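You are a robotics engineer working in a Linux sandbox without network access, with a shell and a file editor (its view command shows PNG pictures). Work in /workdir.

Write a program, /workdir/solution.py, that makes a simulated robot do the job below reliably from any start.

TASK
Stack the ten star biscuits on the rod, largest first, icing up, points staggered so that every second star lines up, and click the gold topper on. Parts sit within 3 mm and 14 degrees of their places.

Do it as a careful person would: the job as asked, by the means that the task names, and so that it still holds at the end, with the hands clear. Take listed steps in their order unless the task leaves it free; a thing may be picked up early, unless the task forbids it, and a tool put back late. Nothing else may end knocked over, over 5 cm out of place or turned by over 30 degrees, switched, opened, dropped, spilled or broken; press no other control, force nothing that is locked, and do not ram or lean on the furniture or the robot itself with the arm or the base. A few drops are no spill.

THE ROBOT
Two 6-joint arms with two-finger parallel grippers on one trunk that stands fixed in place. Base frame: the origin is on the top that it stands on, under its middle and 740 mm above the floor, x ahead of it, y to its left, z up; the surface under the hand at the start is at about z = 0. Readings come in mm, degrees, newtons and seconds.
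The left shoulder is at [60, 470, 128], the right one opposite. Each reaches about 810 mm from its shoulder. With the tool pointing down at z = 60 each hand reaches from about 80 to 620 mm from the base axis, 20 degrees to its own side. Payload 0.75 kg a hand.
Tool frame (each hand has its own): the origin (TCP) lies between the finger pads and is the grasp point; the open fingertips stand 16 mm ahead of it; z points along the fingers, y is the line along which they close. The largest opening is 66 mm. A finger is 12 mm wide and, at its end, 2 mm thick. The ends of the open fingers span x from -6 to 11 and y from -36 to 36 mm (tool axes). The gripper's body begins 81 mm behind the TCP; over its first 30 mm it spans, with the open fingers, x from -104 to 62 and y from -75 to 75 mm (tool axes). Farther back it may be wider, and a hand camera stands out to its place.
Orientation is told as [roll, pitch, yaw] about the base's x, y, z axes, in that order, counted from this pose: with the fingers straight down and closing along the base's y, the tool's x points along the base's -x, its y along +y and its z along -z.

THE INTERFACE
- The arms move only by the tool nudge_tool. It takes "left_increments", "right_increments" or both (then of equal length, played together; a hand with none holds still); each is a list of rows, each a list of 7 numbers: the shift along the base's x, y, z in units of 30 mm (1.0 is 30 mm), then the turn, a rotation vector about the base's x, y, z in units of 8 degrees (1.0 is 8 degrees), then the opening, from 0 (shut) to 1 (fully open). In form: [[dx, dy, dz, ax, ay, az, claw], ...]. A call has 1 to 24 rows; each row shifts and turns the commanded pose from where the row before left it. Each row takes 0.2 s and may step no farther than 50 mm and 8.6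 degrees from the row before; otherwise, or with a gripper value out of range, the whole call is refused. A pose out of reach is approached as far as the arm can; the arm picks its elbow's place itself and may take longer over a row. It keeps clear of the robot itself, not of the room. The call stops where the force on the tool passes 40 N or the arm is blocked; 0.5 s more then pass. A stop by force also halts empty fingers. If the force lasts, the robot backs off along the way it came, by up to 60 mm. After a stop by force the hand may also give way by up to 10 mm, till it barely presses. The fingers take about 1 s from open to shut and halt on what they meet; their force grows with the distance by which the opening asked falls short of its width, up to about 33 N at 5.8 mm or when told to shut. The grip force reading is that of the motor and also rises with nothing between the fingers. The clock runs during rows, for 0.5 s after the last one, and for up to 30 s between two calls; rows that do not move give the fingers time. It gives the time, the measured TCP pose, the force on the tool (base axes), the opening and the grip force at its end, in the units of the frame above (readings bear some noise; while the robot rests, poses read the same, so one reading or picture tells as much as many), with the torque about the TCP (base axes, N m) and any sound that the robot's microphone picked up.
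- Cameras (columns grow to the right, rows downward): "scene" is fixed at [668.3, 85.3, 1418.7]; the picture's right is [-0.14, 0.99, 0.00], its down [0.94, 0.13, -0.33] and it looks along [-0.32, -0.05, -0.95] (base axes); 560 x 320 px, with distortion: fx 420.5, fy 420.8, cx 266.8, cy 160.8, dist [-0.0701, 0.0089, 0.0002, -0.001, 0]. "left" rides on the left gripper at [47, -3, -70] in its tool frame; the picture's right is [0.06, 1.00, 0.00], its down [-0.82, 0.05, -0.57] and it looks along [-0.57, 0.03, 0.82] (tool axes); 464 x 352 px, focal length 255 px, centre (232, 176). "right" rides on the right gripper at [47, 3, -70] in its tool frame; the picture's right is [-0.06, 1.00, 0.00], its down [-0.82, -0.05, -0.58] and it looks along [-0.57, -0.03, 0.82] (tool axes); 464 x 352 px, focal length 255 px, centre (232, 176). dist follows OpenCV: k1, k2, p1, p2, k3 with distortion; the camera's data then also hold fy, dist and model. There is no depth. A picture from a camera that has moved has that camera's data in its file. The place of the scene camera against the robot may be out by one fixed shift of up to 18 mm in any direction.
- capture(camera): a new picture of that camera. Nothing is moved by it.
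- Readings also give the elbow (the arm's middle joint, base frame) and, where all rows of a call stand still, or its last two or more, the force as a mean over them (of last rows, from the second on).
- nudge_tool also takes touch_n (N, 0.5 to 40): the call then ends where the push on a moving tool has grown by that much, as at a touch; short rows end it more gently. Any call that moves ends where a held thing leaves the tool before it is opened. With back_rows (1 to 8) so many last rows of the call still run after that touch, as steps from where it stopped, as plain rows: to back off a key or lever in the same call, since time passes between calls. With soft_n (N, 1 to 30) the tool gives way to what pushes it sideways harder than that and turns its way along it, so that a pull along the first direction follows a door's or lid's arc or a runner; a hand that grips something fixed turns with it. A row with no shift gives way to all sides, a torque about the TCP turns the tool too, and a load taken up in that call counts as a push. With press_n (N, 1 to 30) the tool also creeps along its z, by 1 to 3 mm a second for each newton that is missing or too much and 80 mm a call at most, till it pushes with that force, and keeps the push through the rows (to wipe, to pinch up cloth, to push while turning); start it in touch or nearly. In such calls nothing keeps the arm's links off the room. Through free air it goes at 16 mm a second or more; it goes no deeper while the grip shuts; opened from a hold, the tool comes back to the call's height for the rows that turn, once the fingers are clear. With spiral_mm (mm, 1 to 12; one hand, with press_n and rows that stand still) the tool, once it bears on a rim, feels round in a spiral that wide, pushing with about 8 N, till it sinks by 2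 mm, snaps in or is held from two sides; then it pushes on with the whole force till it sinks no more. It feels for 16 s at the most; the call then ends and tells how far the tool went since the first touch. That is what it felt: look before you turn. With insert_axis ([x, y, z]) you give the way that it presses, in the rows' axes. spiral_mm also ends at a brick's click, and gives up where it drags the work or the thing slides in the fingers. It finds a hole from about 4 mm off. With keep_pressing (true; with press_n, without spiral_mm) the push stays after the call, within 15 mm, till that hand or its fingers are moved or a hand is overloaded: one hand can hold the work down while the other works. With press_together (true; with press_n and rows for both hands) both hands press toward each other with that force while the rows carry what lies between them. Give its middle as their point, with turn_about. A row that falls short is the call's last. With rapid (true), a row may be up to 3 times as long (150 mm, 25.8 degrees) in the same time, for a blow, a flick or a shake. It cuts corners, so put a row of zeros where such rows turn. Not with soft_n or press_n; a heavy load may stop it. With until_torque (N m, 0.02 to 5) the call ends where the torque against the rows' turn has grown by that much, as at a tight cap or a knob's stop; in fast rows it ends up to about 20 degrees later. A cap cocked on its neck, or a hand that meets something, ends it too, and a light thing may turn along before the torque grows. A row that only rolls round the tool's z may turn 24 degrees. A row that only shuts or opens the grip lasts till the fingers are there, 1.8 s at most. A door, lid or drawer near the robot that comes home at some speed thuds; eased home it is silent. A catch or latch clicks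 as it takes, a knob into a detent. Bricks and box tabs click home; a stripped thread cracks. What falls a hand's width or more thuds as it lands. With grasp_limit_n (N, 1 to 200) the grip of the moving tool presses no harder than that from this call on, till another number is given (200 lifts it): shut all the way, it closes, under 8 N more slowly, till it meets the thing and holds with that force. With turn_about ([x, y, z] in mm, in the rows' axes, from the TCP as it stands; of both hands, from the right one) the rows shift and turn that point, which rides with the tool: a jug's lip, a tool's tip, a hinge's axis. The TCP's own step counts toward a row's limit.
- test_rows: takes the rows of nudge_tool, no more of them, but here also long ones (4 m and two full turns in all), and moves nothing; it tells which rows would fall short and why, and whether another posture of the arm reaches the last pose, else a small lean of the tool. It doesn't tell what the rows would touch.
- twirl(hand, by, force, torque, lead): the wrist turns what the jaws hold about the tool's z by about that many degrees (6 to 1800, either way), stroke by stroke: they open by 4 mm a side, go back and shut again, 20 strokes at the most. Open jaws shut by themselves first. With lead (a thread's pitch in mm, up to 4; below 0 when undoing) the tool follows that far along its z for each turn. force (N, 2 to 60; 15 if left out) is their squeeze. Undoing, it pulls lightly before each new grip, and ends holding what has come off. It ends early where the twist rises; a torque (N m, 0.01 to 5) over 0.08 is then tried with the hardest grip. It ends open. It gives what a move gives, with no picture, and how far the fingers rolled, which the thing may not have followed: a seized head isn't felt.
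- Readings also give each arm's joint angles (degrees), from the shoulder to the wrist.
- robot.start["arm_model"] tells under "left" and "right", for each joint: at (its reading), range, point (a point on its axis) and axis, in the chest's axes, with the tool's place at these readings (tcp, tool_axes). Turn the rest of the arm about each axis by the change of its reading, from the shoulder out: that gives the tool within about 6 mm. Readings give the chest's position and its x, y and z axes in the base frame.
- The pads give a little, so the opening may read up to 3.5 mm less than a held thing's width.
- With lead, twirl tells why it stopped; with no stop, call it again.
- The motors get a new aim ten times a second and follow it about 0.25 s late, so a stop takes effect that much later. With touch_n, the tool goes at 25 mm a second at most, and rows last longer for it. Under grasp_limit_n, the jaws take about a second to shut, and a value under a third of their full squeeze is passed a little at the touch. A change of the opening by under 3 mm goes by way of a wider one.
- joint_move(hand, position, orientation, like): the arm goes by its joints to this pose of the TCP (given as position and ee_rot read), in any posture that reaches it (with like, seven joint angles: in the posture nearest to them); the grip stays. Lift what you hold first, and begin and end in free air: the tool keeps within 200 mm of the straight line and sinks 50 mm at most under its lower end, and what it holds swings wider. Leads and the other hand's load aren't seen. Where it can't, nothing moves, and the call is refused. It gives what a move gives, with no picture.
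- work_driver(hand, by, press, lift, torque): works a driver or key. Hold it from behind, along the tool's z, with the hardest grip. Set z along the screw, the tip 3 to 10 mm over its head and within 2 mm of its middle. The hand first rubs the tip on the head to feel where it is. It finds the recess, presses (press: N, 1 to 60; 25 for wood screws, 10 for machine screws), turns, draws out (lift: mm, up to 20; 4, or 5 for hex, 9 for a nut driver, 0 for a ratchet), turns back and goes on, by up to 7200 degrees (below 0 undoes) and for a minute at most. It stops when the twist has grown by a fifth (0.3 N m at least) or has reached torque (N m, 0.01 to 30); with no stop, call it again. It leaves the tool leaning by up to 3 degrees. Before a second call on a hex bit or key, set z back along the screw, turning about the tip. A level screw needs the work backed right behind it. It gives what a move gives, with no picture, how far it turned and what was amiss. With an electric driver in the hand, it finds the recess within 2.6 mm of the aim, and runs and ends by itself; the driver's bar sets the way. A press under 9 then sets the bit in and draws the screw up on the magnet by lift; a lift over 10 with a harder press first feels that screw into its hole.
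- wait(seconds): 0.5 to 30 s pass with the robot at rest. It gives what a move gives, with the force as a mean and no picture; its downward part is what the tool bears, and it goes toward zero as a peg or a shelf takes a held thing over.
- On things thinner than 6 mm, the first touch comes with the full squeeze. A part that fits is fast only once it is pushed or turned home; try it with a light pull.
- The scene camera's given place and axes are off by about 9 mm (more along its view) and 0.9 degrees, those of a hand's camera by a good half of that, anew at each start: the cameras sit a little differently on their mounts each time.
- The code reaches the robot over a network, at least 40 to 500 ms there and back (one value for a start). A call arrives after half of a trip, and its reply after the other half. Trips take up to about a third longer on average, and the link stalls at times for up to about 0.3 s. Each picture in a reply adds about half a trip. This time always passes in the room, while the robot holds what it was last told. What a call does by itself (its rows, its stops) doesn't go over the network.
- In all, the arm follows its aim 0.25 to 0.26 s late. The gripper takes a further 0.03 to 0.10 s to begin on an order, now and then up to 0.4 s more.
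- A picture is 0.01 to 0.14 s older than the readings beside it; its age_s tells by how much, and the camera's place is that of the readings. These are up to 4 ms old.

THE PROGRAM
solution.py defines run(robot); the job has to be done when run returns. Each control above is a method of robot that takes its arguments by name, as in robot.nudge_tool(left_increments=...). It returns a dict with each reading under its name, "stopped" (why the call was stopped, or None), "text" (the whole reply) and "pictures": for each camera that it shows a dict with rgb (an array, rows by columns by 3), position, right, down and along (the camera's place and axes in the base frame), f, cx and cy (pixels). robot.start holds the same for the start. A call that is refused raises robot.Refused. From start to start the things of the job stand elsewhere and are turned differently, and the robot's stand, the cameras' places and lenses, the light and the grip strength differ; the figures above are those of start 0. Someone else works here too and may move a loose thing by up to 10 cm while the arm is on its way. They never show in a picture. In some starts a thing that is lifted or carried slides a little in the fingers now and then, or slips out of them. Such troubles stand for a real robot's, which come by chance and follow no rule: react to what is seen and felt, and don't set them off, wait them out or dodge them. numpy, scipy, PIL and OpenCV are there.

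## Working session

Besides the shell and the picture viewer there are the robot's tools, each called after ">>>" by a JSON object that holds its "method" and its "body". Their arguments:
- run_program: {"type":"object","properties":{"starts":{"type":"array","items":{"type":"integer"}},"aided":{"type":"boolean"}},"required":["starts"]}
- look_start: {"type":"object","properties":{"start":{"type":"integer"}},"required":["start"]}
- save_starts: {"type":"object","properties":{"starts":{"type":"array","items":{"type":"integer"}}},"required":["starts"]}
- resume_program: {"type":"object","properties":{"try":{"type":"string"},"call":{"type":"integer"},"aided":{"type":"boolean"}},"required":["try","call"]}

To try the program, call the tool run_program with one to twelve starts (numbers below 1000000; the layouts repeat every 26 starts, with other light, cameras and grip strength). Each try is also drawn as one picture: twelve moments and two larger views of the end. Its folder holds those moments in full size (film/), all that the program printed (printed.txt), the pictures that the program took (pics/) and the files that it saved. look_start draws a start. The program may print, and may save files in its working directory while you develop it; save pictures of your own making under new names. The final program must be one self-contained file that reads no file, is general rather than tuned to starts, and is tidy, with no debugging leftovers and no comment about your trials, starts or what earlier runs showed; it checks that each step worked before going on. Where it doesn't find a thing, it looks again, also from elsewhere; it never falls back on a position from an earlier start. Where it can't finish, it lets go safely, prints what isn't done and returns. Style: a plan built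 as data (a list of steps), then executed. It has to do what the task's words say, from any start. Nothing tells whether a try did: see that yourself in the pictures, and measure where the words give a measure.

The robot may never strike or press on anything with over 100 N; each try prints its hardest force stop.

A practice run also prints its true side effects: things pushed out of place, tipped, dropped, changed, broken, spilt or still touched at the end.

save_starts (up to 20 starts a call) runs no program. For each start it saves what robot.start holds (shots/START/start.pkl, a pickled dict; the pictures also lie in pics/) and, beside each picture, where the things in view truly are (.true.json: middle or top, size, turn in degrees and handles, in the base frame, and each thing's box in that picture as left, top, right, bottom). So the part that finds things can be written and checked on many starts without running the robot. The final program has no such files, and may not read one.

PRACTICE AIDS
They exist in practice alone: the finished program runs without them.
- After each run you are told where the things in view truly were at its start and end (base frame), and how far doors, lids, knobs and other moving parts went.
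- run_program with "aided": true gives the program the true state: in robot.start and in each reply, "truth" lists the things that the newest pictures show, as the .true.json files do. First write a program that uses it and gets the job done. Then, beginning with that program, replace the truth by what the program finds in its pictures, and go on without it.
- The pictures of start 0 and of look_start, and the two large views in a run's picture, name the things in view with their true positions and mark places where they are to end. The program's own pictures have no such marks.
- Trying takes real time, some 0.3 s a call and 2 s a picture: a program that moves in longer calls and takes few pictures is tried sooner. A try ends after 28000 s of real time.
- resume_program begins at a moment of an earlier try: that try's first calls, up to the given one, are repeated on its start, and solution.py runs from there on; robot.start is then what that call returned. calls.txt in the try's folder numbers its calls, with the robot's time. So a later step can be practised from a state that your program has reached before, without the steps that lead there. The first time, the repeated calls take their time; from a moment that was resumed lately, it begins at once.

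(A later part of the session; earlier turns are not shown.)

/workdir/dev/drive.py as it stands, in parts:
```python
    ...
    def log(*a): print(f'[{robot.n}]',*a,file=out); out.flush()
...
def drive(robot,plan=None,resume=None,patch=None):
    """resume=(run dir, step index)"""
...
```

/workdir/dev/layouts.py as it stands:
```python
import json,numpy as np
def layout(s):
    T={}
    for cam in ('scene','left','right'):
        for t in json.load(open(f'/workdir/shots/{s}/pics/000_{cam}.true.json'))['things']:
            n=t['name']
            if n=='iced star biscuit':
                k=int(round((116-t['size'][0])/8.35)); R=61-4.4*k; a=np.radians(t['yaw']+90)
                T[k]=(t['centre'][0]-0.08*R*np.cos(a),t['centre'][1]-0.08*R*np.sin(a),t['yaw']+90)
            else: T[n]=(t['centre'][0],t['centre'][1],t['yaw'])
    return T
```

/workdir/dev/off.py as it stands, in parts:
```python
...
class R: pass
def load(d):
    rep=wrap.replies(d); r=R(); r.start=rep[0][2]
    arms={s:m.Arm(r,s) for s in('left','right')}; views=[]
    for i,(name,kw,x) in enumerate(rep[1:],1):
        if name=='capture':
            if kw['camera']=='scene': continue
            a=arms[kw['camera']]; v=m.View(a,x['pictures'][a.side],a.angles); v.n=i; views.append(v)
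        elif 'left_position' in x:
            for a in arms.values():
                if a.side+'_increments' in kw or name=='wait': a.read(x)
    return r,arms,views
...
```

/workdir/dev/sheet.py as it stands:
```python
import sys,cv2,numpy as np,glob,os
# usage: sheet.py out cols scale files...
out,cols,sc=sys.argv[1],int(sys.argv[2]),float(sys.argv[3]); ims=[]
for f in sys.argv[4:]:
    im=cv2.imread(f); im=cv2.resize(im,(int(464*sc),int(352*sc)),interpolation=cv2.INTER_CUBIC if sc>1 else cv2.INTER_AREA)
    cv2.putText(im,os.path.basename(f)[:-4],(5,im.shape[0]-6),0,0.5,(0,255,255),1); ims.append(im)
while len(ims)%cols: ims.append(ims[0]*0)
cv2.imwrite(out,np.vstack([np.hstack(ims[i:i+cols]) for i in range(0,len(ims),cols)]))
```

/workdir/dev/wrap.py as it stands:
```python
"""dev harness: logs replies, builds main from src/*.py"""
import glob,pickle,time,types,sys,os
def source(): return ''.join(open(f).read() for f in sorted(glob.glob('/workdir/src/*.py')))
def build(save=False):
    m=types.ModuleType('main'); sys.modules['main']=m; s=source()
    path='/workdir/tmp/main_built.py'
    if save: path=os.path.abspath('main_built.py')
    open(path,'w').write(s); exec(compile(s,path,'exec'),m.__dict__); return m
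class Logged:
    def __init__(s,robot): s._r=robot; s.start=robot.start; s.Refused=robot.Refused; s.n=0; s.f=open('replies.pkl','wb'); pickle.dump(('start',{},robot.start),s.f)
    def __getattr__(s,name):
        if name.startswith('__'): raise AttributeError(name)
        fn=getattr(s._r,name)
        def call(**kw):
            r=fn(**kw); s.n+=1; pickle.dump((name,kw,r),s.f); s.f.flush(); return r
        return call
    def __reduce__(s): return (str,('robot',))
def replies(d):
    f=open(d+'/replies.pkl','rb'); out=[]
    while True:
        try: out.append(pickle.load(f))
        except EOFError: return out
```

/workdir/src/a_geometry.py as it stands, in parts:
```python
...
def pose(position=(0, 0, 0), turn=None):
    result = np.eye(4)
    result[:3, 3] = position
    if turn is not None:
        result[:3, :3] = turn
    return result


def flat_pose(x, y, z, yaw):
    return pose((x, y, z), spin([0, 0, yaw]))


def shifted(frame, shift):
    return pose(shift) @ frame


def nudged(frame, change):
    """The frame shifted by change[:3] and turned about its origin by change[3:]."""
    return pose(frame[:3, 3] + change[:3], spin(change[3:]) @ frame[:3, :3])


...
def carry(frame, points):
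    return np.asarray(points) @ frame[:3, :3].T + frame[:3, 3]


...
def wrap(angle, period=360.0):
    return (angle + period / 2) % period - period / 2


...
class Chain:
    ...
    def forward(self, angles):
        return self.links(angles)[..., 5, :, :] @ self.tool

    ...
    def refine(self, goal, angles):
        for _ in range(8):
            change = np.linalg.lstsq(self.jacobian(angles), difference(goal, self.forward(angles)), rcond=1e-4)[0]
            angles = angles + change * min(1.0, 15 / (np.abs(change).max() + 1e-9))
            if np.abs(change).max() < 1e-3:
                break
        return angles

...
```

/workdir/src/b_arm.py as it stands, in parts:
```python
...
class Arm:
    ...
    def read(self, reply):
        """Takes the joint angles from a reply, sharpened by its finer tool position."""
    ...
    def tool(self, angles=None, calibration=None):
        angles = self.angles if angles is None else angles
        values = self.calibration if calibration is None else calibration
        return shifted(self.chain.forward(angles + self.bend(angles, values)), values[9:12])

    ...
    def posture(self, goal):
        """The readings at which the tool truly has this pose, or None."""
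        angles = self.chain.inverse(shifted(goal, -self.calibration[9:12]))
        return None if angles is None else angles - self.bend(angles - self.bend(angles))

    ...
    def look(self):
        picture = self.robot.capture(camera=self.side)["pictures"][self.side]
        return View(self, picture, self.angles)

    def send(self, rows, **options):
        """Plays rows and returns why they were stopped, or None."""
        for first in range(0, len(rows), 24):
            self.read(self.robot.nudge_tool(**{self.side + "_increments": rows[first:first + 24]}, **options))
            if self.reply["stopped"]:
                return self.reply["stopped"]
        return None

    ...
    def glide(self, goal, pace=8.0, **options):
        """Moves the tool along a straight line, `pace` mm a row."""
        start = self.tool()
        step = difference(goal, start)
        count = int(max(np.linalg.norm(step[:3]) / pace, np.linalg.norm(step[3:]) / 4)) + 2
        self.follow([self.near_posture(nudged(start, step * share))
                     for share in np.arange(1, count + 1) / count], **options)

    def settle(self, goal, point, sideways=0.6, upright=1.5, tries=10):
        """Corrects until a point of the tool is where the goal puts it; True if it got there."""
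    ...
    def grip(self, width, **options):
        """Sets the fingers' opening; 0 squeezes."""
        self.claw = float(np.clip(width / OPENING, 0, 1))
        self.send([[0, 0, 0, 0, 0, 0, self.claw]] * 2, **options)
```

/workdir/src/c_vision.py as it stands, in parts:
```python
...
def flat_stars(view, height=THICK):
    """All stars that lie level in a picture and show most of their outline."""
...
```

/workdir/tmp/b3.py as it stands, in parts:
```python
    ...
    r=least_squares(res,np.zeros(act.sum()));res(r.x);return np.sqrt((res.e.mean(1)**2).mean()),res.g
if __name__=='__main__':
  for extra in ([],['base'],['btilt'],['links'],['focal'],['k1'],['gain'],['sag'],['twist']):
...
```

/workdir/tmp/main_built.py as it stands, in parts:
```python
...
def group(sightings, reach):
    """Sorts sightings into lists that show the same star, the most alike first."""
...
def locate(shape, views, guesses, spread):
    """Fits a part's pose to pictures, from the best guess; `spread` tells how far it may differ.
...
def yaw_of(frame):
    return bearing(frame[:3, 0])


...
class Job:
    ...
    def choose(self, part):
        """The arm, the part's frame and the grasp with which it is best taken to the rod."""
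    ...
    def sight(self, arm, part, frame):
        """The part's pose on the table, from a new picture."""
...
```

>>> {"method": "run_program", "body": {"starts": [0,1], "aided": true}}

```text
start 0: the program ran to its end; ended at 114 s after 70 calls; force stops 1, the hardest at 51 N; side effects: st star0 is still touched; picture: runs/010_start0/film.png
truly, at the start (base frame, mm): biscuit tree stand middle [200.0, -87.0, 77.0], turned -86.0 degrees; iced star biscuit middle [484.0, -401.0, 6.0], turned 91.0 degrees; iced star biscuit middle [317.0, 77.0, 6.0], turned 42.0 degrees; iced star biscuit middle [341.0, 425.0, 6.0], turned -68.0 degrees; iced star biscuit middle [461.0, -251.0, 6.0], turned 82.0 degrees; iced star biscuit middle [315.0, 236.0, 6.0], turned -167.0 degrees; iced star biscuit middle [342.0, -280.0, 6.0], turned 93.0 degrees; iced star biscuit middle [522.0, -59.0, 6.0], turned 62.0 degrees; iced star biscuit middle [344.0, -176.0, 6.0], turned 177.0 degrees; iced star biscuit middle [419.0, -45.0, 6.0], turned -62.0 degrees; iced star biscuit middle [458.0, -142.0, 6.0], turned 166.0 degrees; star topper middle [305.0, -42.0, 23.0], turned 88.0 degrees
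truly, at the end (base frame, mm): biscuit tree stand middle [200.0, -87.0, 77.0], turned -86.0 degrees; iced star biscuit middle [484.0, -401.0, 6.0], turned 91.0 degrees; iced star biscuit middle [317.0, 77.0, 6.0], turned 42.0 degrees; iced star biscuit middle [341.0, 425.0, 6.0], turned -68.0 degrees; iced star biscuit middle [461.0, -251.0, 6.0], turned 82.0 degrees; iced star biscuit middle [315.0, 236.0, 6.0], turned -167.0 degrees; iced star biscuit middle [342.0, -280.0, 6.0], turned 93.0 degrees; iced star biscuit middle [522.0, -59.0, 6.0], turned 62.0 degrees; iced star biscuit middle [344.0, -176.0, 6.0], turned 177.0 degrees; iced star biscuit middle [419.0, -45.0, 6.0], turned -62.0 degrees; iced star biscuit middle [458.0, -142.0, 6.0], turned 166.0 degrees; star topper middle [305.0, -42.0, 23.0], turned 88.0 degrees; separator plate middle [180.0, 800.0, 24.0], turned -90.0 degrees
failed at stack [0] Trouble('the right arm was stopped: stopped in row 2 (right hand): the force on the tool passed its limit at 51 N (the readings are from after the stop); the commanded pose is now the measured one')

start 1: the program ran to its end; ended at 120 s after 60 calls; force stops 1, the hardest at 40 N; side effects: st star0 is still touched; picture: runs/010_start1/film.png
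truly, at the start (base frame, mm): biscuit tree stand middle [263.0, 5.0, 77.0], turned 15.0 degrees; iced star biscuit middle [304.0, -345.0, 6.0], turned 157.0 degrees; iced star biscuit middle [212.0, 190.0, 6.0], turned -32.0 degrees; iced star biscuit middle [488.0, 380.0, 6.0], turned 16.0 degrees; iced star biscuit middle [490.0, -117.0, 6.0], turned 128.0 degrees; iced star biscuit middle [289.0, 383.0, 6.0], turned -109.0 degrees; iced star biscuit middle [101.0, -31.0, 6.0], turned 10.0 degrees; iced star biscuit middle [447.0, 87.0, 6.0], turned 127.0 degrees; iced star biscuit middle [170.0, -178.0, 6.0], turned 68.0 degrees; iced star biscuit middle [430.0, 272.0, 6.0], turned -100.0 degrees; iced star biscuit middle [344.0, 244.0, 6.0], turned 4.0 degrees; star topper middle [-30.0, 93.0, 23.0], turned -89.0 degrees
truly, at the end (base frame, mm): biscuit tree stand middle [263.0, 5.0, 77.0], turned 15.0 degrees; iced star biscuit middle [305.0, -344.0, 6.0], turned 156.0 degrees; iced star biscuit middle [212.0, 190.0, 6.0], turned -32.0 degrees; iced star biscuit middle [488.0, 380.0, 6.0], turned 16.0 degrees; iced star biscuit middle [490.0, -117.0, 6.0], turned 128.0 degrees; iced star biscuit middle [289.0, 383.0, 6.0], turned -109.0 degrees; iced star biscuit middle [101.0, -31.0, 6.0], turned 10.0 degrees; iced star biscuit middle [447.0, 87.0, 6.0], turned 127.0 degrees; iced star biscuit middle [170.0, -178.0, 6.0], turned 68.0 degrees; iced star biscuit middle [430.0, 272.0, 6.0], turned -100.0 degrees; iced star biscuit middle [344.0, 244.0, 6.0], turned 4.0 degrees; star topper middle [-30.0, 93.0, 23.0], turned -89.0 degrees
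failed at stack [0] Trouble('the right arm was stopped: stopped in row 2 (right hand): the force on the tool passed its limit at 40 N (the readings are from after the stop); the commanded pose is now the measured one')
```

```bash
cd /workdir && cat runs/010_start0/log.txt runs/010_start1/log.txt | grep -v "^  File\|^    " ; tail -12 runs/010_start0/calls.txt; python3 dev/sheet.py tmp/a.png 2 1.5 $(ls runs/010_start0/pics/*_right.png | tail -2) $(ls runs/010_start1/pics/*_right.png | tail -2)
```

```text
[0] === step 0 survey []
[52]   locate the topper [299.88 -40.61   0.98   0.26  -0.44  88.02] share 0.98 in hand [ 127.62 -162.37 -328.69   15.43  -34.21   98.49] w 66.0
[52] === step 1 stack [0]
[52] choose star 1 right [ 485.87 -399.69    0.      0.      0.     37.68] lean 30
[54]   locate star 1 [ 485.15 -398.75    1.9    -0.24   -0.41   37.59] share 1.00 in hand [ 15.33  -1.94 -71.79  -1.36   5.73  -0.13] w 65.7
[55]  glide z=39.9 err [-1.08  1.75 -1.59  0.4   0.12 -0.21] F [ 2.7 -1.5  5. ]
[56]   locate star 1 [ 485.08 -398.71    1.85   -0.2    -0.5    37.53] share 1.00 in hand [ 16.43  -1.79 -38.39  -0.86   5.6    0.16] w 65.7
[66]  settle False err [ 0.28 -0.57  1.12 -0.25 -0.08  0.02] q [  0.  10. 123.  38.  27. -74.]
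[67]  glide z=22.9 err [ 3.84 -2.12  9.87 -0.2  -1.26 -0.75] F [-3.5 -2.5 17.8]
[70] TROUBLE the right arm was stopped: stopped in row 2 (right hand): the force on the tool passed its limit at 51 N (the readings are from after the stop); the commanded pose is now the measured one
Traceback (most recent call last):
main.Trouble: the right arm was stopped: stopped in row 2 (right hand): the force on the tool passed its limit at 51 N (the readings are from after the stop); the commanded pose is now the measured one
[0] === step 0 survey []
[52]   locate the topper [-29.24  92.46   3.8   -0.42   0.26  91.32] share 0.96 in hand [ 135.06 -139.9  -312.69    3.14   -3.27  156.72] w 66.2
[52] === step 1 stack [0]
[52] choose star 1 right [ 302.89 -343.56    0.      0.      0.     30.37] lean 24
[54]   locate star 1 [ 303.97 -344.26    0.33    0.13   -0.03   30.14] share 1.00 in hand [ 20.43   0.04 -79.17   0.14  -0.04  -0.03] w 65.9
[55]  glide z=38.4 err [-1.69  1.59 -1.6   0.01 -0.25  0.32] F [-0.7  0.6  7.7]
[56]   locate star 1 [ 303.48 -343.94    0.41    0.23   -0.27   30.29] share 1.00 in hand [ 19.03  -1.13 -36.41   0.05  -0.09  -0.17] w 65.9
[58]  settle True err [ 0.24  0.15  0.01  0.16 -0.24  0.06] q [ 26. -17. 153.   6.  20. -11.]
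[59]  glide z=21.5 err [ 3.17  0.15  5.27 -0.07 -1.22  0.05] F [-6.6 -4.5 22.1]
[60] TROUBLE the right arm was stopped: stopped in row 2 (right hand): the force on the tool passed its limit at 40 N (the readings are from after the stop); the commanded pose is now the measured one
Traceback (most recent call last):
main.Trouble: the right arm was stopped: stopped in row 2 (right hand): the force on the tool passed its limit at 40 N (the readings are from after the stop); the commanded pose is now the measured one
59 101.6 s nudge_tool
60 102.6 s nudge_tool
61 103.6 s nudge_tool
62 104.6 s nudge_tool
63 105.7 s nudge_tool
64 106.7 s nudge_tool
65 107.7 s nudge_tool
66 108.7 s nudge_tool
67 110.8 s nudge_tool
68 111.9 s nudge_tool
69 112.9 s nudge_tool
70 113.8 s nudge_tool
```

View /workdir/tmp/a.png

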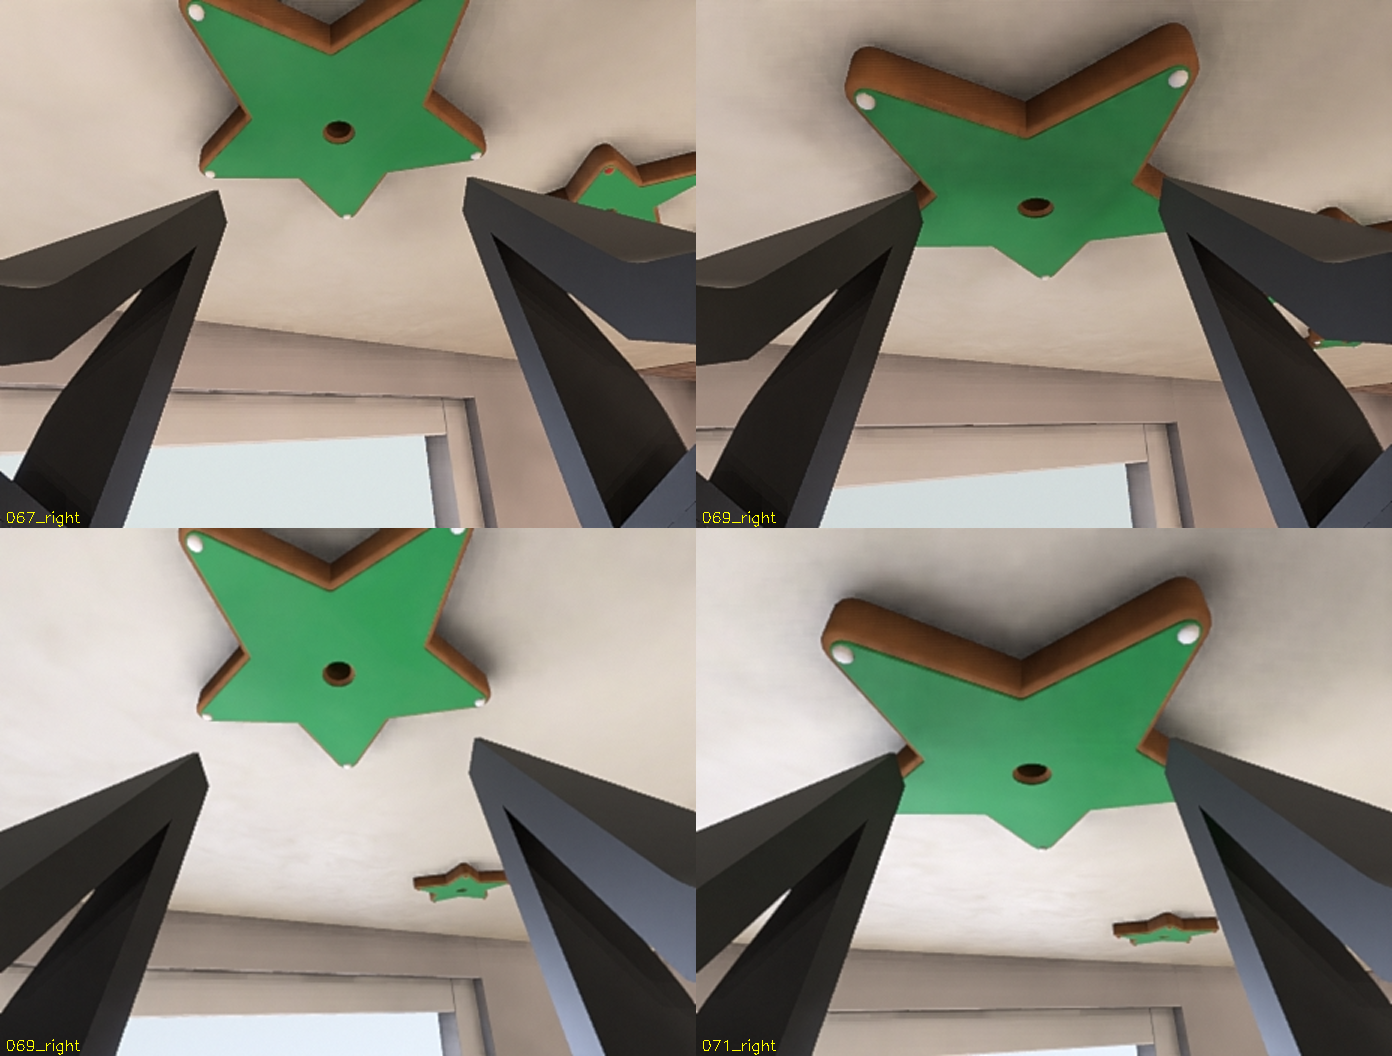

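```bash
cd /workdir && cat > solution.py <<'E'
import sys; sys.path.insert(0,'/workdir/dev')
import drive, numpy as np
def probe(job,k):
    m=sys.modules['main']; part=job.stars[k]; arm,frame,grasp=job.choose(part); tips=(m.TIP_FRONT+m.TIP_BACK)/2
    arm.claw=1; job.room.go(arm,arm.posture(m.shifted(frame@grasp,[0,0,55]))); frame=job.sight(arm,part,frame)
    for i,dx in enumerate((0,-5,3)):
        g=m.pose([dx,0,0])@grasp
        arm.glide(m.shifted(frame@g,[0,0,17])); frame=job.sight(arm,part,frame)
        arm.settle(m.shifted(frame@g,[0,0,15]),tips,.5,3); arm.glide(m.shifted(frame@g,[0,0,2]),3)
        def rel(): T=np.linalg.inv(frame)@arm.tool(); return 'front',m.carry(T,m.TIP_FRONT),'back',m.carry(T,m.TIP_BACK),'F',arm.force
        m.log('at',*rel())
        if i==0:
            for j in range(8):
                arm.send([[0,0,-1/30,0,0,0,1]]); m.log('  down',*rel())
            arm.send([[0,0,8/30,0,0,0,1]]); arm.glide(m.shifted(frame@g,[0,0,17])); arm.glide(m.shifted(frame@g,[0,0,1]),3); m.log('at',*rel())
        for f in (5,12,200):
            arm.grip(0,grasp_limit_n=f); m.log('   ',*rel())
            v=arm.look(); F,q=m.locate(part,[v],[frame],[3,3,3,5,5,5]); T=np.linalg.inv(F)@v.tool; m.log('   in star frame: front',m.carry(T,m.TIP_FRONT),'back',m.carry(T,m.TIP_BACK),'notch x %.2f chord %.2f'%(-m.NOTCH_RADIUS[k]*.309,part.span-3))
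        arm.grip(66); frame=m.flat_pose(*F[:2,3],frame[2,3],m.yaw_of(F))
    arm.glide(m.shifted(frame@g,[0,0,55]))
def run(robot): drive.drive(robot,lambda m:[None,(probe,3),(probe,7)],('010_start1',1))
E
```

```text
(no output)
```

>>> {"method": "resume_program", "body": {"try": "010_start1", "call": 52}}

```text
start 1: the program ran to its end; ended at 93 s after 0 calls; force stops 0; side effects: none; picture: runs/011_start1/film.png
truly, at the start (base frame, mm): biscuit tree stand middle [263.0, 5.0, 77.0], turned 15.0 degrees; iced star biscuit middle [304.0, -345.0, 6.0], turned 157.0 degrees; iced star biscuit middle [212.0, 190.0, 6.0], turned -32.0 degrees; iced star biscuit middle [488.0, 380.0, 6.0], turned 16.0 degrees; iced star biscuit middle [490.0, -117.0, 6.0], turned 128.0 degrees; iced star biscuit middle [289.0, 383.0, 6.0], turned -109.0 degrees; iced star biscuit middle [101.0, -31.0, 6.0], turned 10.0 degrees; iced star biscuit middle [447.0, 87.0, 6.0], turned 127.0 degrees; iced star biscuit middle [170.0, -178.0, 6.0], turned 68.0 degrees; iced star biscuit middle [430.0, 272.0, 6.0], turned -100.0 degrees; iced star biscuit middle [344.0, 244.0, 6.0], turned 4.0 degrees; star topper middle [-30.0, 93.0, 23.0], turned -89.0 degrees
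truly, at the end (base frame, mm): biscuit tree stand middle [263.0, 5.0, 77.0], turned 15.0 degrees; iced star biscuit middle [304.0, -345.0, 6.0], turned 157.0 degrees; iced star biscuit middle [212.0, 190.0, 6.0], turned -32.0 degrees; iced star biscuit middle [488.0, 380.0, 6.0], turned 16.0 degrees; iced star biscuit middle [490.0, -117.0, 6.0], turned 128.0 degrees; iced star biscuit middle [289.0, 383.0, 6.0], turned -109.0 degrees; iced star biscuit middle [101.0, -31.0, 6.0], turned 10.0 degrees; iced star biscuit middle [447.0, 87.0, 6.0], turned 127.0 degrees; iced star biscuit middle [170.0, -178.0, 6.0], turned 68.0 degrees; iced star biscuit middle [430.0, 272.0, 6.0], turned -100.0 degrees; iced star biscuit middle [344.0, 244.0, 6.0], turned 4.0 degrees; star topper middle [-30.0, 93.0, 23.0], turned -89.0 degrees
failed at <function probe at 0x7f422a63ba60> [3] KeyError(<main.Star object at 0x7f421b3996d0>)
```

```bash
cd /workdir && cat runs/011_start1/log.txt | tail; cat > tmp/q.py <<'E'
import sys; sys.path.insert(0,'dev')
from off import *
n,j=pickle.load(open('runs/010_start1/ck1.pkl','rb')); print([p.name for p in j.room.loose])
r,arms,views=load('runs/010_start1')
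for a,b in zip(arms.values(),j.arms): a.calibration=b.calibration; print(a.calibration)
S=[g for v in views[:24] for g in m.flat_stars(v)]
for G in m.group(S,20): print(len(G),np.median([g.place for g in G],0),(30.14-np.median([g.place[3] for g in G]))/2.31)
E
python3 tmp/q.py
```

```text
  File "/workdir/runs/011_start1/main_built.py", line 1022, in choose
    puts = self.ways_on(arm, part, grasp) if picks else []
           ~~~~~~~~~~~~^^^^^^^^^^^^^^^^^^
  File "/workdir/runs/011_start1/main_built.py", line 1011, in ways_on
    return self.ways(arm, part, self.seats(part), grasp, np.linspace(3, ROD_TOP + 25 - part.seat, 4))
                                ~~~~~~~~~~^^^^^^
  File "/workdir/runs/011_start1/main_built.py", line 1007, in seats
    yaws = yaw_of(self.room.stack[self.stars[0]]) + 36 * part.k + np.arange(0, 360, 72)
                  ~~~~~~~~~~~~~~~^^^^^^^^^^^^^^^
KeyError: <main.Star object at 0x7f421b3996d0>
['star 3', 'star 2', 'star 1', 'star 5', 'star 8', 'star 10', 'star 6', 'star 9', 'star 7', 'star 4', 'the topper']
[ 0.02 -0.    1.09  2.64 -3.19  1.51  0.04  0.11 -1.25 -0.56  1.34  5.04 -2.46 -1.35  2.44 -0.01 -0.35 -0.3 ]
[-0.1  -0.66 -0.01 -0.69  0.76  1.77  0.88  1.28  0.22  0.56 -1.34  0.34  5.05  2.83  6.49  0.02 -0.17 -0.14]
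6 [345.63 237.61  21.2    9.6 ] 8.892193717868627
7 [428.96 267.12  61.68  11.77] 7.951637587391699
5 [ 170.76 -181.79   13.36   13.94] 7.013616926604062
1 [ 159.36 -176.66   40.25    7.89] 9.630801257190061
3 [492.48 368.54  33.53  25.55] 1.987205856973459
5 [210.63 182.65  57.57  28.02] 0.9196113455652115
8 [448.77  83.23   0.6   16.26] 6.008327329402154
4 [ 303.18 -343.64   30.36   30.19] -0.02012489955243207
6 [101.13 -37.14  27.24  18.71] 4.948269207636499
4 [288.7  380.18  52.62  20.92] 3.99322551374708
9 [ 491.66 -119.89    1.34   23.27] 2.97616042056488
```

```bash
cd /workdir && sed -i 's/m=sys.modules\[.main.\]; part=job.stars\[k\];/m=sys.modules["main"]; part=job.stars[k]; job.room.stack[job.stars[0]]=m.flat_pose(*job.room.tip[:2],12,0);/' solution.py
```

```text
(no output)
```

>>> {"method": "resume_program", "body": {"try": "010_start1", "call": 52}}

```text
start 1: the program ran to its end; ended at 265 s after 119 calls; force stops 0; side effects: none; picture: runs/012_start1/film.png
truly, at the start (base frame, mm): biscuit tree stand middle [263.0, 5.0, 77.0], turned 15.0 degrees; iced star biscuit middle [304.0, -345.0, 6.0], turned 157.0 degrees; iced star biscuit middle [212.0, 190.0, 6.0], turned -32.0 degrees; iced star biscuit middle [488.0, 380.0, 6.0], turned 16.0 degrees; iced star biscuit middle [490.0, -117.0, 6.0], turned 128.0 degrees; iced star biscuit middle [289.0, 383.0, 6.0], turned -109.0 degrees; iced star biscuit middle [101.0, -31.0, 6.0], turned 10.0 degrees; iced star biscuit middle [447.0, 87.0, 6.0], turned 127.0 degrees; iced star biscuit middle [170.0, -178.0, 6.0], turned 68.0 degrees; iced star biscuit middle [430.0, 272.0, 6.0], turned -100.0 degrees; iced star biscuit middle [344.0, 244.0, 6.0], turned 4.0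 degrees; star topper middle [-30.0, 93.0, 23.0], turned -89.0 degrees
truly, at the end (base frame, mm): biscuit tree stand middle [263.0, 5.0, 77.0], turned 15.0 degrees; iced star biscuit middle [304.0, -345.0, 6.0], turned 157.0 degrees; iced star biscuit middle [212.0, 190.0, 6.0], turned -32.0 degrees; iced star biscuit middle [488.0, 380.0, 6.0], turned 16.0 degrees; iced star biscuit middle [490.0, -112.0, 6.0], turned 128.0 degrees; iced star biscuit middle [289.0, 383.0, 6.0], turned -109.0 degrees; iced star biscuit middle [101.0, -31.0, 6.0], turned 10.0 degrees; iced star biscuit middle [447.0, 87.0, 6.0], turned 127.0 degrees; iced star biscuit middle [170.0, -172.0, 6.0], turned 70.0 degrees; iced star biscuit middle [430.0, 272.0, 6.0], turned -100.0 degrees; iced star biscuit middle [344.0, 244.0, 6.0], turned 4.0 degrees; star topper middle [-30.0, 93.0, 23.0], turned -89.0 degrees
```

```bash
cd /workdir && grep -v "locate\|glide" runs/012_start1/log.txt | cut -c1-170
```

```text
[52] === step 1  [3]
[52] choose star 4 right [ 491.38 -119.86    0.      0.      0.     73.45] lean 24
[56]  settle True err [ 0.12  0.37  2.08 -0.06 -0.1  -0.08] q [ 33.  32.  83.  22.  47. -54.]
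[57] at front [-5.86  0.12  6.19] back [-14.98   0.08   2.09] F [1.6 2.4 4.9]
[58]   down front [-6.34  0.48  5.11] back [-15.46   0.45   1.02] F [1.9 1.9 4.7]
[59]   down front [-6.41  0.53  4.62] back [-15.53   0.5    0.53] F [-1.1 -1.3  7.1]
[60]   down front [-6.42  0.44  4.64] back [-15.54   0.43   0.54] F [-1.9 -2.2 10.1]
[61]   down front [-6.26  0.4   4.47] back [-15.38   0.39   0.36] F [-2.9 -1.9  9.5]
[62]   down front [-6.21  0.3   4.44] back [-15.33   0.29   0.33] F [-3.  -2.1 11.3]
[63]   down front [-6.14 -0.08  4.55] back [-15.25  -0.1    0.43] F [-1.9 -3.3 10.9]
[64]   down front [-6.09 -0.08  4.49] back [-15.19  -0.1    0.36] F [ 1.4 -1.3 14.2]
[65]   down front [-6.07 -0.09  4.49] back [-15.17  -0.1    0.35] F [ 0.9 -1.2 15.8]
[68] at front [-5.54 -0.11 12.73] back [-14.64  -0.16   8.57] F [3.4 2.4 3.9]
[69]  grip 0.0 -> 52.8 4.5
[69]     front [-6.13 -0.26 11.12] back [-15.22  -0.25   6.97] F [1.8 1.5 4.1]
[70]    in star frame: front [-6.47  0.03 11.4 ] back [-15.58   0.04   7.28] notch x -7.68 chord 47.31
[71]  grip 0.0 -> 52.3 10.3
[71]     front [-5.85 -0.43 11.14] back [-14.94  -0.42   6.98] F [0.5 0.8 3.7]
[72]    in star frame: front [-6.41  0.03 11.34] back [-15.52   0.03   7.2 ] notch x -7.68 chord 47.31
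[73]  grip 0.0 -> 51.5 31.2
[73]     front [-5.97 -0.44 11.11] back [-15.07  -0.44   6.95] F [-0.1  1.2  2.9]
[74]    in star frame: front [-6.47  0.03 11.32] back [-15.57   0.03   7.18] notch x -7.68 chord 47.31
[75]  grip 66.0 -> 66.1 0.0
[83]  settle True err [-0.42 -0.26 -0.4   0.1   0.04 -0.18] q [ 33.  32.  84.  22.  46. -55.]
[84] at front [-9.55 -0.74 13.82] back [-18.66  -0.81   9.7 ] F [ 1.3 -0.3  4.1]
[85]  grip 0.0 -> 53.1 7.1
[85]     front [-9.68 -0.54 11.77] back [-18.8   -0.62   7.67] F [-2.1 -3.4  4.3]
[86]    in star frame: front [-9.6   0.03 11.49] back [-18.73   0.03   7.41] notch x -7.68 chord 47.31
[87]  grip 0.0 -> 53.1 9.1
[87]     front [-9.67 -0.64 11.76] back [-18.79  -0.71   7.67] F [-3.4 -3.2  3.9]
[88]    in star frame: front [-9.56 -0.06 11.41] back [-18.7   -0.05   7.36] notch x -7.68 chord 47.31
[89]  grip 0.0 -> 52.6 30.9
[89]     front [-9.28  0.09 11.73] back [-18.4    0.04   7.61] F [-4.5 -3.   3.2]
[90]    in star frame: front [-9.6   0.01 11.48] back [-18.74  -0.01   7.4 ] notch x -7.68 chord 47.31
[91]  grip 66.0 -> 65.8 0.0
[102]  settle True err [ 0.15 -0.17 -0.38 -0.   -0.04  0.08] q [ 33.  34.  82.  22.  47. -55.]
[103] at front [-2.65  1.81  8.2 ] back [-11.79   1.79   4.14] F [-0.7 -0.6  3.8]
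[104]  grip 0.0 -> 52.9 5.2
[104]     front [-3.13  1.64  7.36] back [-12.28   1.6    3.32] F [-3.2 -2.7  4.9]
[105]    in star frame: front [-5.9  -0.02  7.16] back [-15.06  -0.02   3.15] notch x -7.68 chord 47.31
[106]  grip 0.0 -> 52.5 9.5
[106]     front [-3.03  1.56  7.3 ] back [-12.18   1.53   3.26] F [-3.7 -2.8  5.7]
[107]    in star frame: front [-5.91 -0.    7.11] back [-15.07  -0.01   3.1 ] notch x -7.68 chord 47.31
[108]  grip 0.0 -> 52.0 32.0
[108]     front [-2.93  1.53  7.22] back [-12.08   1.5    3.19] F [-4.  -2.6  5.6]
[109]    in star frame: front [-6.05 -0.03  7.16] back [-15.21  -0.03   3.15] notch x -7.68 chord 47.31
[110]  grip 66.0 -> 65.8 0.0
[111] === step 2  [7]
[111] choose star 8 right [ 170.91 -181.79    0.      0.      0.     85.3 ] lean 24
[117]  settle True err [ 0.14 -0.07  1.94 -0.47 -0.27  0.13] q [ 63.  -8. 144.  24.  23. -44.]
[118] at front [-3.42  0.85  7.98] back [-12.53   0.86   3.86] F [0.5 1.2 6. ]
[119]   down front [-3.47  0.82  7.38] back [-12.58   0.81   3.26] F [-0.2  0.9  6.4]
[120]   down front [-3.26  0.35  6.74] back [-12.37   0.38   2.61] F [ 0.7 -0.5  5.8]
[121]   down front [-2.91  0.31  5.79] back [-12.02   0.34   1.66] F [-0.5 -1.8 10.3]
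[122]   down front [-2.47  0.08  5.72] back [-11.56   0.15   1.56] F [-0.7 -6.3 14.1]
[123]   down front [-2.42  0.01  5.48] back [-11.52   0.05   1.34] F [-0.3 -7.8 15.9]
[124]   down front [-2.26 -0.1   5.67] back [-11.35  -0.01   1.51] F [-2.  -8.6 21. ]
[125]   down front [-2.13 -0.25  5.68] back [-11.21  -0.12   1.49] F [ -4.2 -11.6  25.6]
[126]   down front [-2.06 -0.37  5.58] back [-11.13  -0.22   1.37] F [ -4.  -14.4  30.5]
[129] at front [-2.32  0.81  7.62] back [-11.46   0.85   3.55] F [-0.8  1.   6. ]
[130]  grip 0.0 -> 35.1 6.0
[130]     front [-3.36  1.08  5.67] back [-12.52   1.07   1.66] F [-2.  -1.6  1.3]
[131]    in star frame: front [-4.92  0.14  5.75] back [-14.13   0.18   1.86] notch x -4.83 chord 29.73
[132]  grip 0.0 -> 34.7 9.8
[132]     front [-3.26  0.89  5.66] back [-12.42   0.88   1.64] F [1.7 1.4 5. ]
[133]    in star frame: front [-4.83  0.12  5.69] back [-14.03   0.15   1.79] notch x -4.83 chord 29.73
[134]  grip 0.0 -> 34.3 32.0
[134]     front [-3.33  0.94  5.64] back [-12.49   0.95   1.61] F [ 0.5 -1.6  3.5]
[135]    in star frame: front [-5.09  0.15  5.82] back [-14.29   0.17   1.91] notch x -4.83 chord 29.73
[136]  grip 66.0 -> 66.0 0.1
[148]  settle False err [ 0.4   0.6  -0.77  0.1   0.26 -0.4 ] q [ 63.  -8. 144.  24.  23. -44.]
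[149] at front [-7.88 -0.62  7.92] back [-17.02  -0.64   3.85] F [1.2 0.3 6.4]
[150]  grip 0.0 -> 36.3 6.9
[150]     front [-7.92 -0.12  6.23] back [-17.03  -0.16   2.12] F [1. 1. 6.]
[151]    in star frame: front [-9.61 -0.16  5.55] back [-18.8    0.05   1.6 ] notch x -4.83 chord 29.73
[152]  grip 0.0 -> 36.2 12.4
[152]     front [-8.67 -0.08  5.97] back [-17.79  -0.12   1.87] F [-2.   0.3  1.7]
[153]    in star frame: front [-9.39 -0.26  5.34] back [-18.56   0.03   1.37] notch x -4.83 chord 29.73
[154]  grip 0.0 -> 35.7 31.6
[154]     front [-8.57 -0.42  5.96] back [-17.69  -0.47   1.86] F [2.3 0.4 5.1]
[155]    in star frame: front [-9.49 -0.25  5.4 ] back [-18.66   0.02   1.42] notch x -4.83 chord 29.73
[156]  grip 66.0 -> 65.9 0.0
[162]  settle True err [-0.38 -0.27 -0.43 -0.29  0.41 -0.19] q [ 63.  -7. 143.  24.  23. -47.]
[163] at front [-0.72 -0.28  8.55] back [-9.89 -0.27  4.55] F [0.6 0.8 7.6]
[164]  grip 0.0 -> 35.0 5.1
[164]     front [-1.29 -0.83  6.62] back [-10.45  -0.78   2.62] F [1.3 0.  5.2]
[165]    in star frame: front [-5.36 -0.06  6.4 ] back [-14.57   0.04   2.51] notch x -4.83 chord 29.73
[166]  grip 0.0 -> 34.6 9.4
[166]     front [-1.39 -0.92  6.55] back [-10.56  -0.83   2.55] F [-0.2  0.9  1.9]
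[167]    in star frame: front [-5.08 -0.1   6.16] back [-14.3    0.     2.29] notch x -4.83 chord 29.73
[168]  grip 0.0 -> 34.5 31.7
[168]     front [-1.5  -0.88  6.49] back [-10.67  -0.79   2.5 ] F [-0.2  0.3  2.7]
[169]    in star frame: front [-5.22 -0.07  6.2 ] back [-14.45   0.02   2.34] notch x -4.83 chord 29.73
[170]  grip 66.0 -> 65.9 0.0
```

```bash
cd /workdir
cat > dev/joints.py <<'E'
import sys; sys.path.insert(0,'/workdir/dev')
from off import *
def series(parts,side):
    rep=[]
    for d,n in parts:
        x=wrap.replies('/workdir/runs/'+d)
        if not rep: r=R(); r.start=x[0][2]
        rep+=x[1:n+1 if n else None]
    a=m.Arm(r,side); C=a.chain.forward(a.angles); q=a.angles.copy(); out=[]
    for i,(name,kw,x) in enumerate(rep,1):
        rows=kw.get(side+'_increments')
        if rows is None: continue
        Q=[]
        for row in rows:
            C=m.nudged(C,np.r_[np.array(row[:3])*30,np.array(row[3:6])*8]); q=a.chain.refine(C,q); Q.append(q)
        b=a.angles; a.read(x); out.append(dict(n=i,Q=np.array(Q),before=b,after=a.angles,rows=len(rows),F=a.force,stopped=x['stopped'],kw=kw,clock=x['clock'],text=x['text']))
        if x['stopped']: break
    return a,out
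if __name__=='__main__':
    a,S=series([('010_start1',52),('012_start1',0)],'right')
    for s in S[:75]: print(s['n'],s['rows'],'move',s['after']-s['before'],'cmd-meas',s['Q'][-1]-s['after'])
E
python3 dev/joints.py | tr -s ' ' | cut -c1-130
```

```text
2 5 move [ -0.21 -14.67 5.74 0.15 8.23 0.2 ] cmd-meas [-0.01 -1.01 0.65 0.04 0.11 0.16]
28 5 move [ -0.95 -1.59 -3.02 -4.48 19. -17.31] cmd-meas [ 0.19 -1.06 0.26 -0.29 0.04 -0.03]
30 11 move [-23.12 -6.74 4.67 23.62 -2.97 39.81] cmd-meas [-0.31 -0.83 0.85 0.53 -0.39 0.09]
32 17 move [ 58.75 44.51 -50.07 -40.34 3.4 -57.46] cmd-meas [ 0.31 -0.11 0.35 -0.73 -0.29 0.22]
34 12 move [ 7.04 -13.8 29.58 6.49 -36.59 78.64] cmd-meas [-0.16 -1.6 0.05 0.7 -0.08 -0.16]
36 7 move [ -9.82 17.04 -36.79 33.8 34.54 -8.07] cmd-meas [-0.19 0.16 -0.06 0.77 0.03 -0.32]
38 10 move [ 13.2 3.45 12.63 -18.46 -41.35 -36.37] cmd-meas [ 0.13 0.28 -0.12 0.02 0.04 -0.36]
40 6 move [-11.17 -16.88 20.41 13.64 6.09 -42.14] cmd-meas [ 0.08 -1.72 0.28 -0.26 0.17 -0.14]
42 11 move [43.51 -4.38 7.46 -9.76 39.73 23.9 ] cmd-meas [ 0.18 -1.47 0.75 -0.14 0.11 0.15]
44 9 move [ 8.75 -6.09 3.16 -6.27 -0.28 51.48] cmd-meas [ 0.09 -1.3 0.69 0.4 -0.37 0.54]
46 8 move [ 9.2 -37. 16.77 -8.21 -22.83 -4.37] cmd-meas [-0.26 -0.65 0.81 0.38 -0.58 -0.28]
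48 9 move [-32.79 23.7 -9.73 31.55 17.98 -2.61] cmd-meas [-0.12 0.65 -0.15 0.49 0.15 -0.3 ]
50 9 move [ -8.3 -4.93 -1.37 -42.95 5.83 -51.79] cmd-meas [ 0.41 -1.32 0.71 -0.62 0.03 0.71]
52 13 move [-54.34 3.01 6.8 21.05 -22.54 26.35] cmd-meas [-0.01 0.77 0.51 -0.05 -0.27 0.41]
53 15 move [ 32.75 48.1 -23.6 21.22 -41.96 -52.77] cmd-meas [ 0.68 0.45 -1.28 -1. -0.12 0.97]
55 5 move [ 0.42 2.67 1.53 0.72 -5.19 -1.65] cmd-meas [ 0.59 0.39 -0.2 -0.99 -0.36 0.9 ]
57 7 move [-0.13 1.5 0.92 1.08 -2.13 -1.75] cmd-meas [ 0.39 0.29 -0.41 -1.39 -0.04 1.57]
58 1 move [-0.01 0. 0.22 0.09 -0.19 -0.11] cmd-meas [ 0.4 0.37 -0.59 -1.42 0.02 1.61]
59 1 move [-0.01 0.03 0.06 0.08 -0.08 -0.1 ] cmd-meas [ 0.41 0.44 -0.6 -1.45 -0.03 1.64]
60 1 move [-0.04 0. 0.01 0.11 -0. -0.01] cmd-meas [ 0.45 0.52 -0.56 -1.5 -0.16 1.57]
61 1 move [ 0.01 0.03 -0.02 0.02 -0.03 0.04] cmd-meas [ 0.44 0.59 -0.49 -1.47 -0.26 1.46]
62 1 move [ 0. -0. 0.02 0. -0.06 -0. ] cmd-meas [ 0.44 0.68 -0.47 -1.42 -0.33 1.39]
63 1 move [-0.04 -0.02 0.04 0.11 -0.12 -0.21] cmd-meas [ 0.48 0.79 -0.47 -1.47 -0.34 1.52]
64 1 move [-0.02 0.01 0.02 0.11 -0.02 -0.1 ] cmd-meas [ 0.5 0.88 -0.44 -1.52 -0.44 1.55]
65 1 move [-0.02 -0. 0.01 0.07 -0.01 0.01] cmd-meas [ 0.52 0.97 -0.41 -1.54 -0.55 1.46]
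66 1 move [-0.01 -0.01 0.01 -0. 0.01 -0. ] cmd-meas [ 0.53 0.24 -0.78 -1.96 0.47 2.05]
67 4 move [ 0.62 -0.61 -2.39 -3.09 3.55 3.69] cmd-meas [ 0.39 -2.37 -0.78 -0.7 0.28 0.7 ]
68 5 move [-0.59 -0.09 1.91 2.7 -2.52 -3.31] cmd-meas [ 0.32 0.08 -0.1 -0.99 -0.45 1.1 ]
69 2 move [-0.02 0.05 0.24 0.01 -0.32 0.28] cmd-meas [ 0.34 0.03 -0.34 -0.99 -0.13 0.82]
71 2 move [ 0.01 0.01 0.01 0.02 -0.1 -0.1 ] cmd-meas [ 0.33 0.02 -0.34 -1.01 -0.02 0.92]
73 2 move [-0. -0. 0. -0.03 0.02 0.01] cmd-meas [ 0.33 0.02 -0.34 -0.99 -0.04 0.91]
75 2 move [ 0. 0.01 0.03 0.02 0.03 -0.01] cmd-meas [ 0.33 0.01 -0.37 -1. -0.07 0.92]
76 3 move [-0.22 -0.93 -0.63 -1.19 2.18 0.93] cmd-meas [ 0.29 -2.25 -0.97 -1.05 0.26 1.19]
78 2 move [ 0.18 -0.13 -0.1 -0.06 0.16 0.28] cmd-meas [ 0.45 -2.15 -0.28 -0.69 0.1 0.92]
79 2 move [-0.28 -0.06 0.08 0.33 0. -0.59] cmd-meas [ 0.36 -2.1 -0.22 -1.02 -0.34 1.14]
80 2 move [ 0.25 0.01 0.45 0.01 -0.58 0.24] cmd-meas [ 0.49 -0.62 -0.44 -1.03 0.08 1.25]
81 2 move [-0.26 -0.04 0.02 0.01 0.04 -0.31] cmd-meas [ 0.32 -0.58 -0.46 -1.03 -0.19 1.15]
82 2 move [ 0.25 0.02 -0.01 -0.02 -0.12 0.46] cmd-meas [ 0.52 -0.59 -0.46 -1.03 -0.21 1.12]
83 2 move [-0.16 -0.01 0.04 -0.02 -0.04 -0.07] cmd-meas [ 0.22 -0.58 -0.49 -0.86 -0.18 0.75]
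84 6 move [ 0.07 0.58 0.52 0.52 -1.51 -1.21] cmd-meas [ 0.49 0.21 -0.03 -0.71 -0.5 0.85]
85 2 move [ 0.05 0.15 0.14 -0.06 -0.28 0. ] cmd-meas [ 0.44 0.06 -0.18 -0.66 -0.22 0.85]
87 2 move [ 0.03 0.01 -0.04 -0.13 0.02 0.11] cmd-meas [ 0.41 0.05 -0.14 -0.53 -0.24 0.74]
89 2 move [-0.01 0.03 -0.01 0.33 0.09 -0.13] cmd-meas [ 0.42 0.02 -0.13 -0.85 -0.33 0.86]
91 2 move [-0.01 0. 0.01 0.05 -0. -0.02] cmd-meas [ 0.44 0.02 -0.14 -0.9 -0.33 0.89]
92 3 move [ 0.5 0.05 -2.86 -1.29 2.72 1.91] cmd-meas [ 0.54 0.25 -0.95 -1.06 0.18 1.23]
94 2 move [ 0.1 0.23 0.09 0.02 -0.49 0.04] cmd-meas [ 0.56 0.27 -0.14 -1.1 -0.25 1.2 ]
95 2 move [ 0.13 0.09 0.23 -0.09 -0.1 0.1 ] cmd-meas [ 0.43 0.22 -0.36 -0.99 0.43 1.09]
96 2 move [-0.09 0.04 -0.21 -0.12 0.3 0.07] cmd-meas [ 0.11 0.2 -0.91 -0.64 0.12 0.71]
97 2 move [-0.02 0.07 -0.31 0.01 0.1 0.02] cmd-meas [ 0.13 0.14 -0.74 -0.59 0.02 0.69]
98 2 move [-0.01 0.01 -0.02 -0. -0.01 -0. ] cmd-meas [ 0.14 0.12 -0.72 -0.58 0.34 0.69]
99 2 move [-0.18 0.02 -0.01 0.42 0.48 -0.28] cmd-meas [ 0.31 0.11 -0.71 -1. 0.09 0.97]
100 2 move [ 0.07 0.03 -0. 0.25 -0.4 -0.62] cmd-meas [ 0.58 0.08 -0.71 -1.26 -0.04 1.43]
101 2 move [ 0.02 0.05 0.45 -0.44 -0.01 0.81] cmd-meas [ 0.15 0.02 -0.43 -0.8 0.44 1.02]
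102 2 move [-0.02 -0.04 -0.31 0.26 -0.06 -0.48] cmd-meas [ 0.56 -1.66 -1.08 -1.09 -0.07 1.16]
103 6 move [ 0.18 0.84 1.09 0.5 -1.81 -0.71] cmd-meas [ 0.41 0.43 -0.54 -0.88 -0.02 0.99]
104 2 move [ 0. 0.05 0.05 -0.17 -0.06 0. ] cmd-meas [ 0.4 0.38 -0.59 -0.71 0.04 0.99]
106 2 move [-0. 0.04 -0.06 -0. 0.04 0. ] cmd-meas [ 0.4 0.35 -0.53 -0.7 0. 0.99]
108 2 move [ 0.01 0.02 -0.02 -0.02 -0.01 0.06] cmd-meas [ 0.39 0.33 -0.51 -0.68 0.01 0.92]
110 2 move [-0. -0.01 -0. -0. 0.01 0. ] cmd-meas [ 0.39 0.34 -0.51 -0.68 0.01 0.92]
111 8 move [ 0.29 -2.77 -5.12 -2.55 7.97 4.35] cmd-meas [ 0.33 -2.33 -0.93 -0.53 0.27 0.55]
112 12 move [ 28.99 -49.12 61.17 -4.04 -18.48 15.86] cmd-meas [ 0.61 -0.62 0.39 -0.84 -0.76 1.06]
114 9 move [ -0.49 8.82 5.34 8.21 -11.71 -9.39] cmd-meas [ 0.53 1.29 -0.02 -0.41 -0.77 0.83]
116 2 move [ 0.7 0.18 -0.14 -0.03 -0.09 0.77] cmd-meas [ 0.59 1.26 -0.76 -0.27 -0.91 0.57]
117 2 move [-0.05 0.21 -0.18 -0.16 -0.38 -0.47] cmd-meas [ 0.23 1.17 -0.76 -0.46 -0.76 0.61]
118 6 move [-0.58 2.82 1.13 6.27 -2.83 -6.63] cmd-meas [ 0.58 1.33 -0.36 -2.01 -0.85 2.52]
119 1 move [-0.03 0.11 0.07 0.34 -0.16 -0.48] cmd-meas [ 0.62 1.42 -0.37 -1.98 -0.93 2.62]
120 1 move [-0.03 0.17 0. 0.17 -0.21 -0.02] cmd-meas [ 0.65 1.45 -0.31 -1.78 -0.95 2.25]
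121 1 move [-0.01 0.24 0.02 0.5 -0.24 -0.51] cmd-meas [ 0.65 1.41 -0.27 -1.89 -0.94 2.35]
122 1 move [-0.03 0.06 0.03 0.42 -0.19 -0.18] cmd-meas [ 0.68 1.56 -0.24 -1.92 -0.98 2.12]
123 1 move [ 0.31 -0. 0.02 -1.09 -0.29 1.11] cmd-meas [ 0.37 1.76 -0.2 -0.43 -0.91 0.59]
124 1 move [-0.13 -0.03 0.06 0.67 -0.05 -0.44] cmd-meas [ 0.49 2. -0.21 -0.69 -1.09 0.6 ]
125 1 move [-0.06 0. 0.06 0.44 -0.12 -0.25] cmd-meas [ 0.56 2.2 -0.21 -0.7 -1.19 0.4 ]
126 1 move [-0.01 -0.01 0.11 0.38 -0.22 -0.3 ] cmd-meas [ 0.57 2.41 -0.26 -0.65 -1.19 0.25]
127 1 move [ 0.2 -0.05 -0.32 -2.51 0.81 1.28] cmd-meas [ 0.37 0.83 -0.42 -1.31 -0.17 2.31]
128 4 move [ 0.02 -3.69 -1.68 -5.38 4.66 6.8 ] cmd-meas [ 0.73 -0.51 -0.85 -1.12 -0.28 1.71]
```

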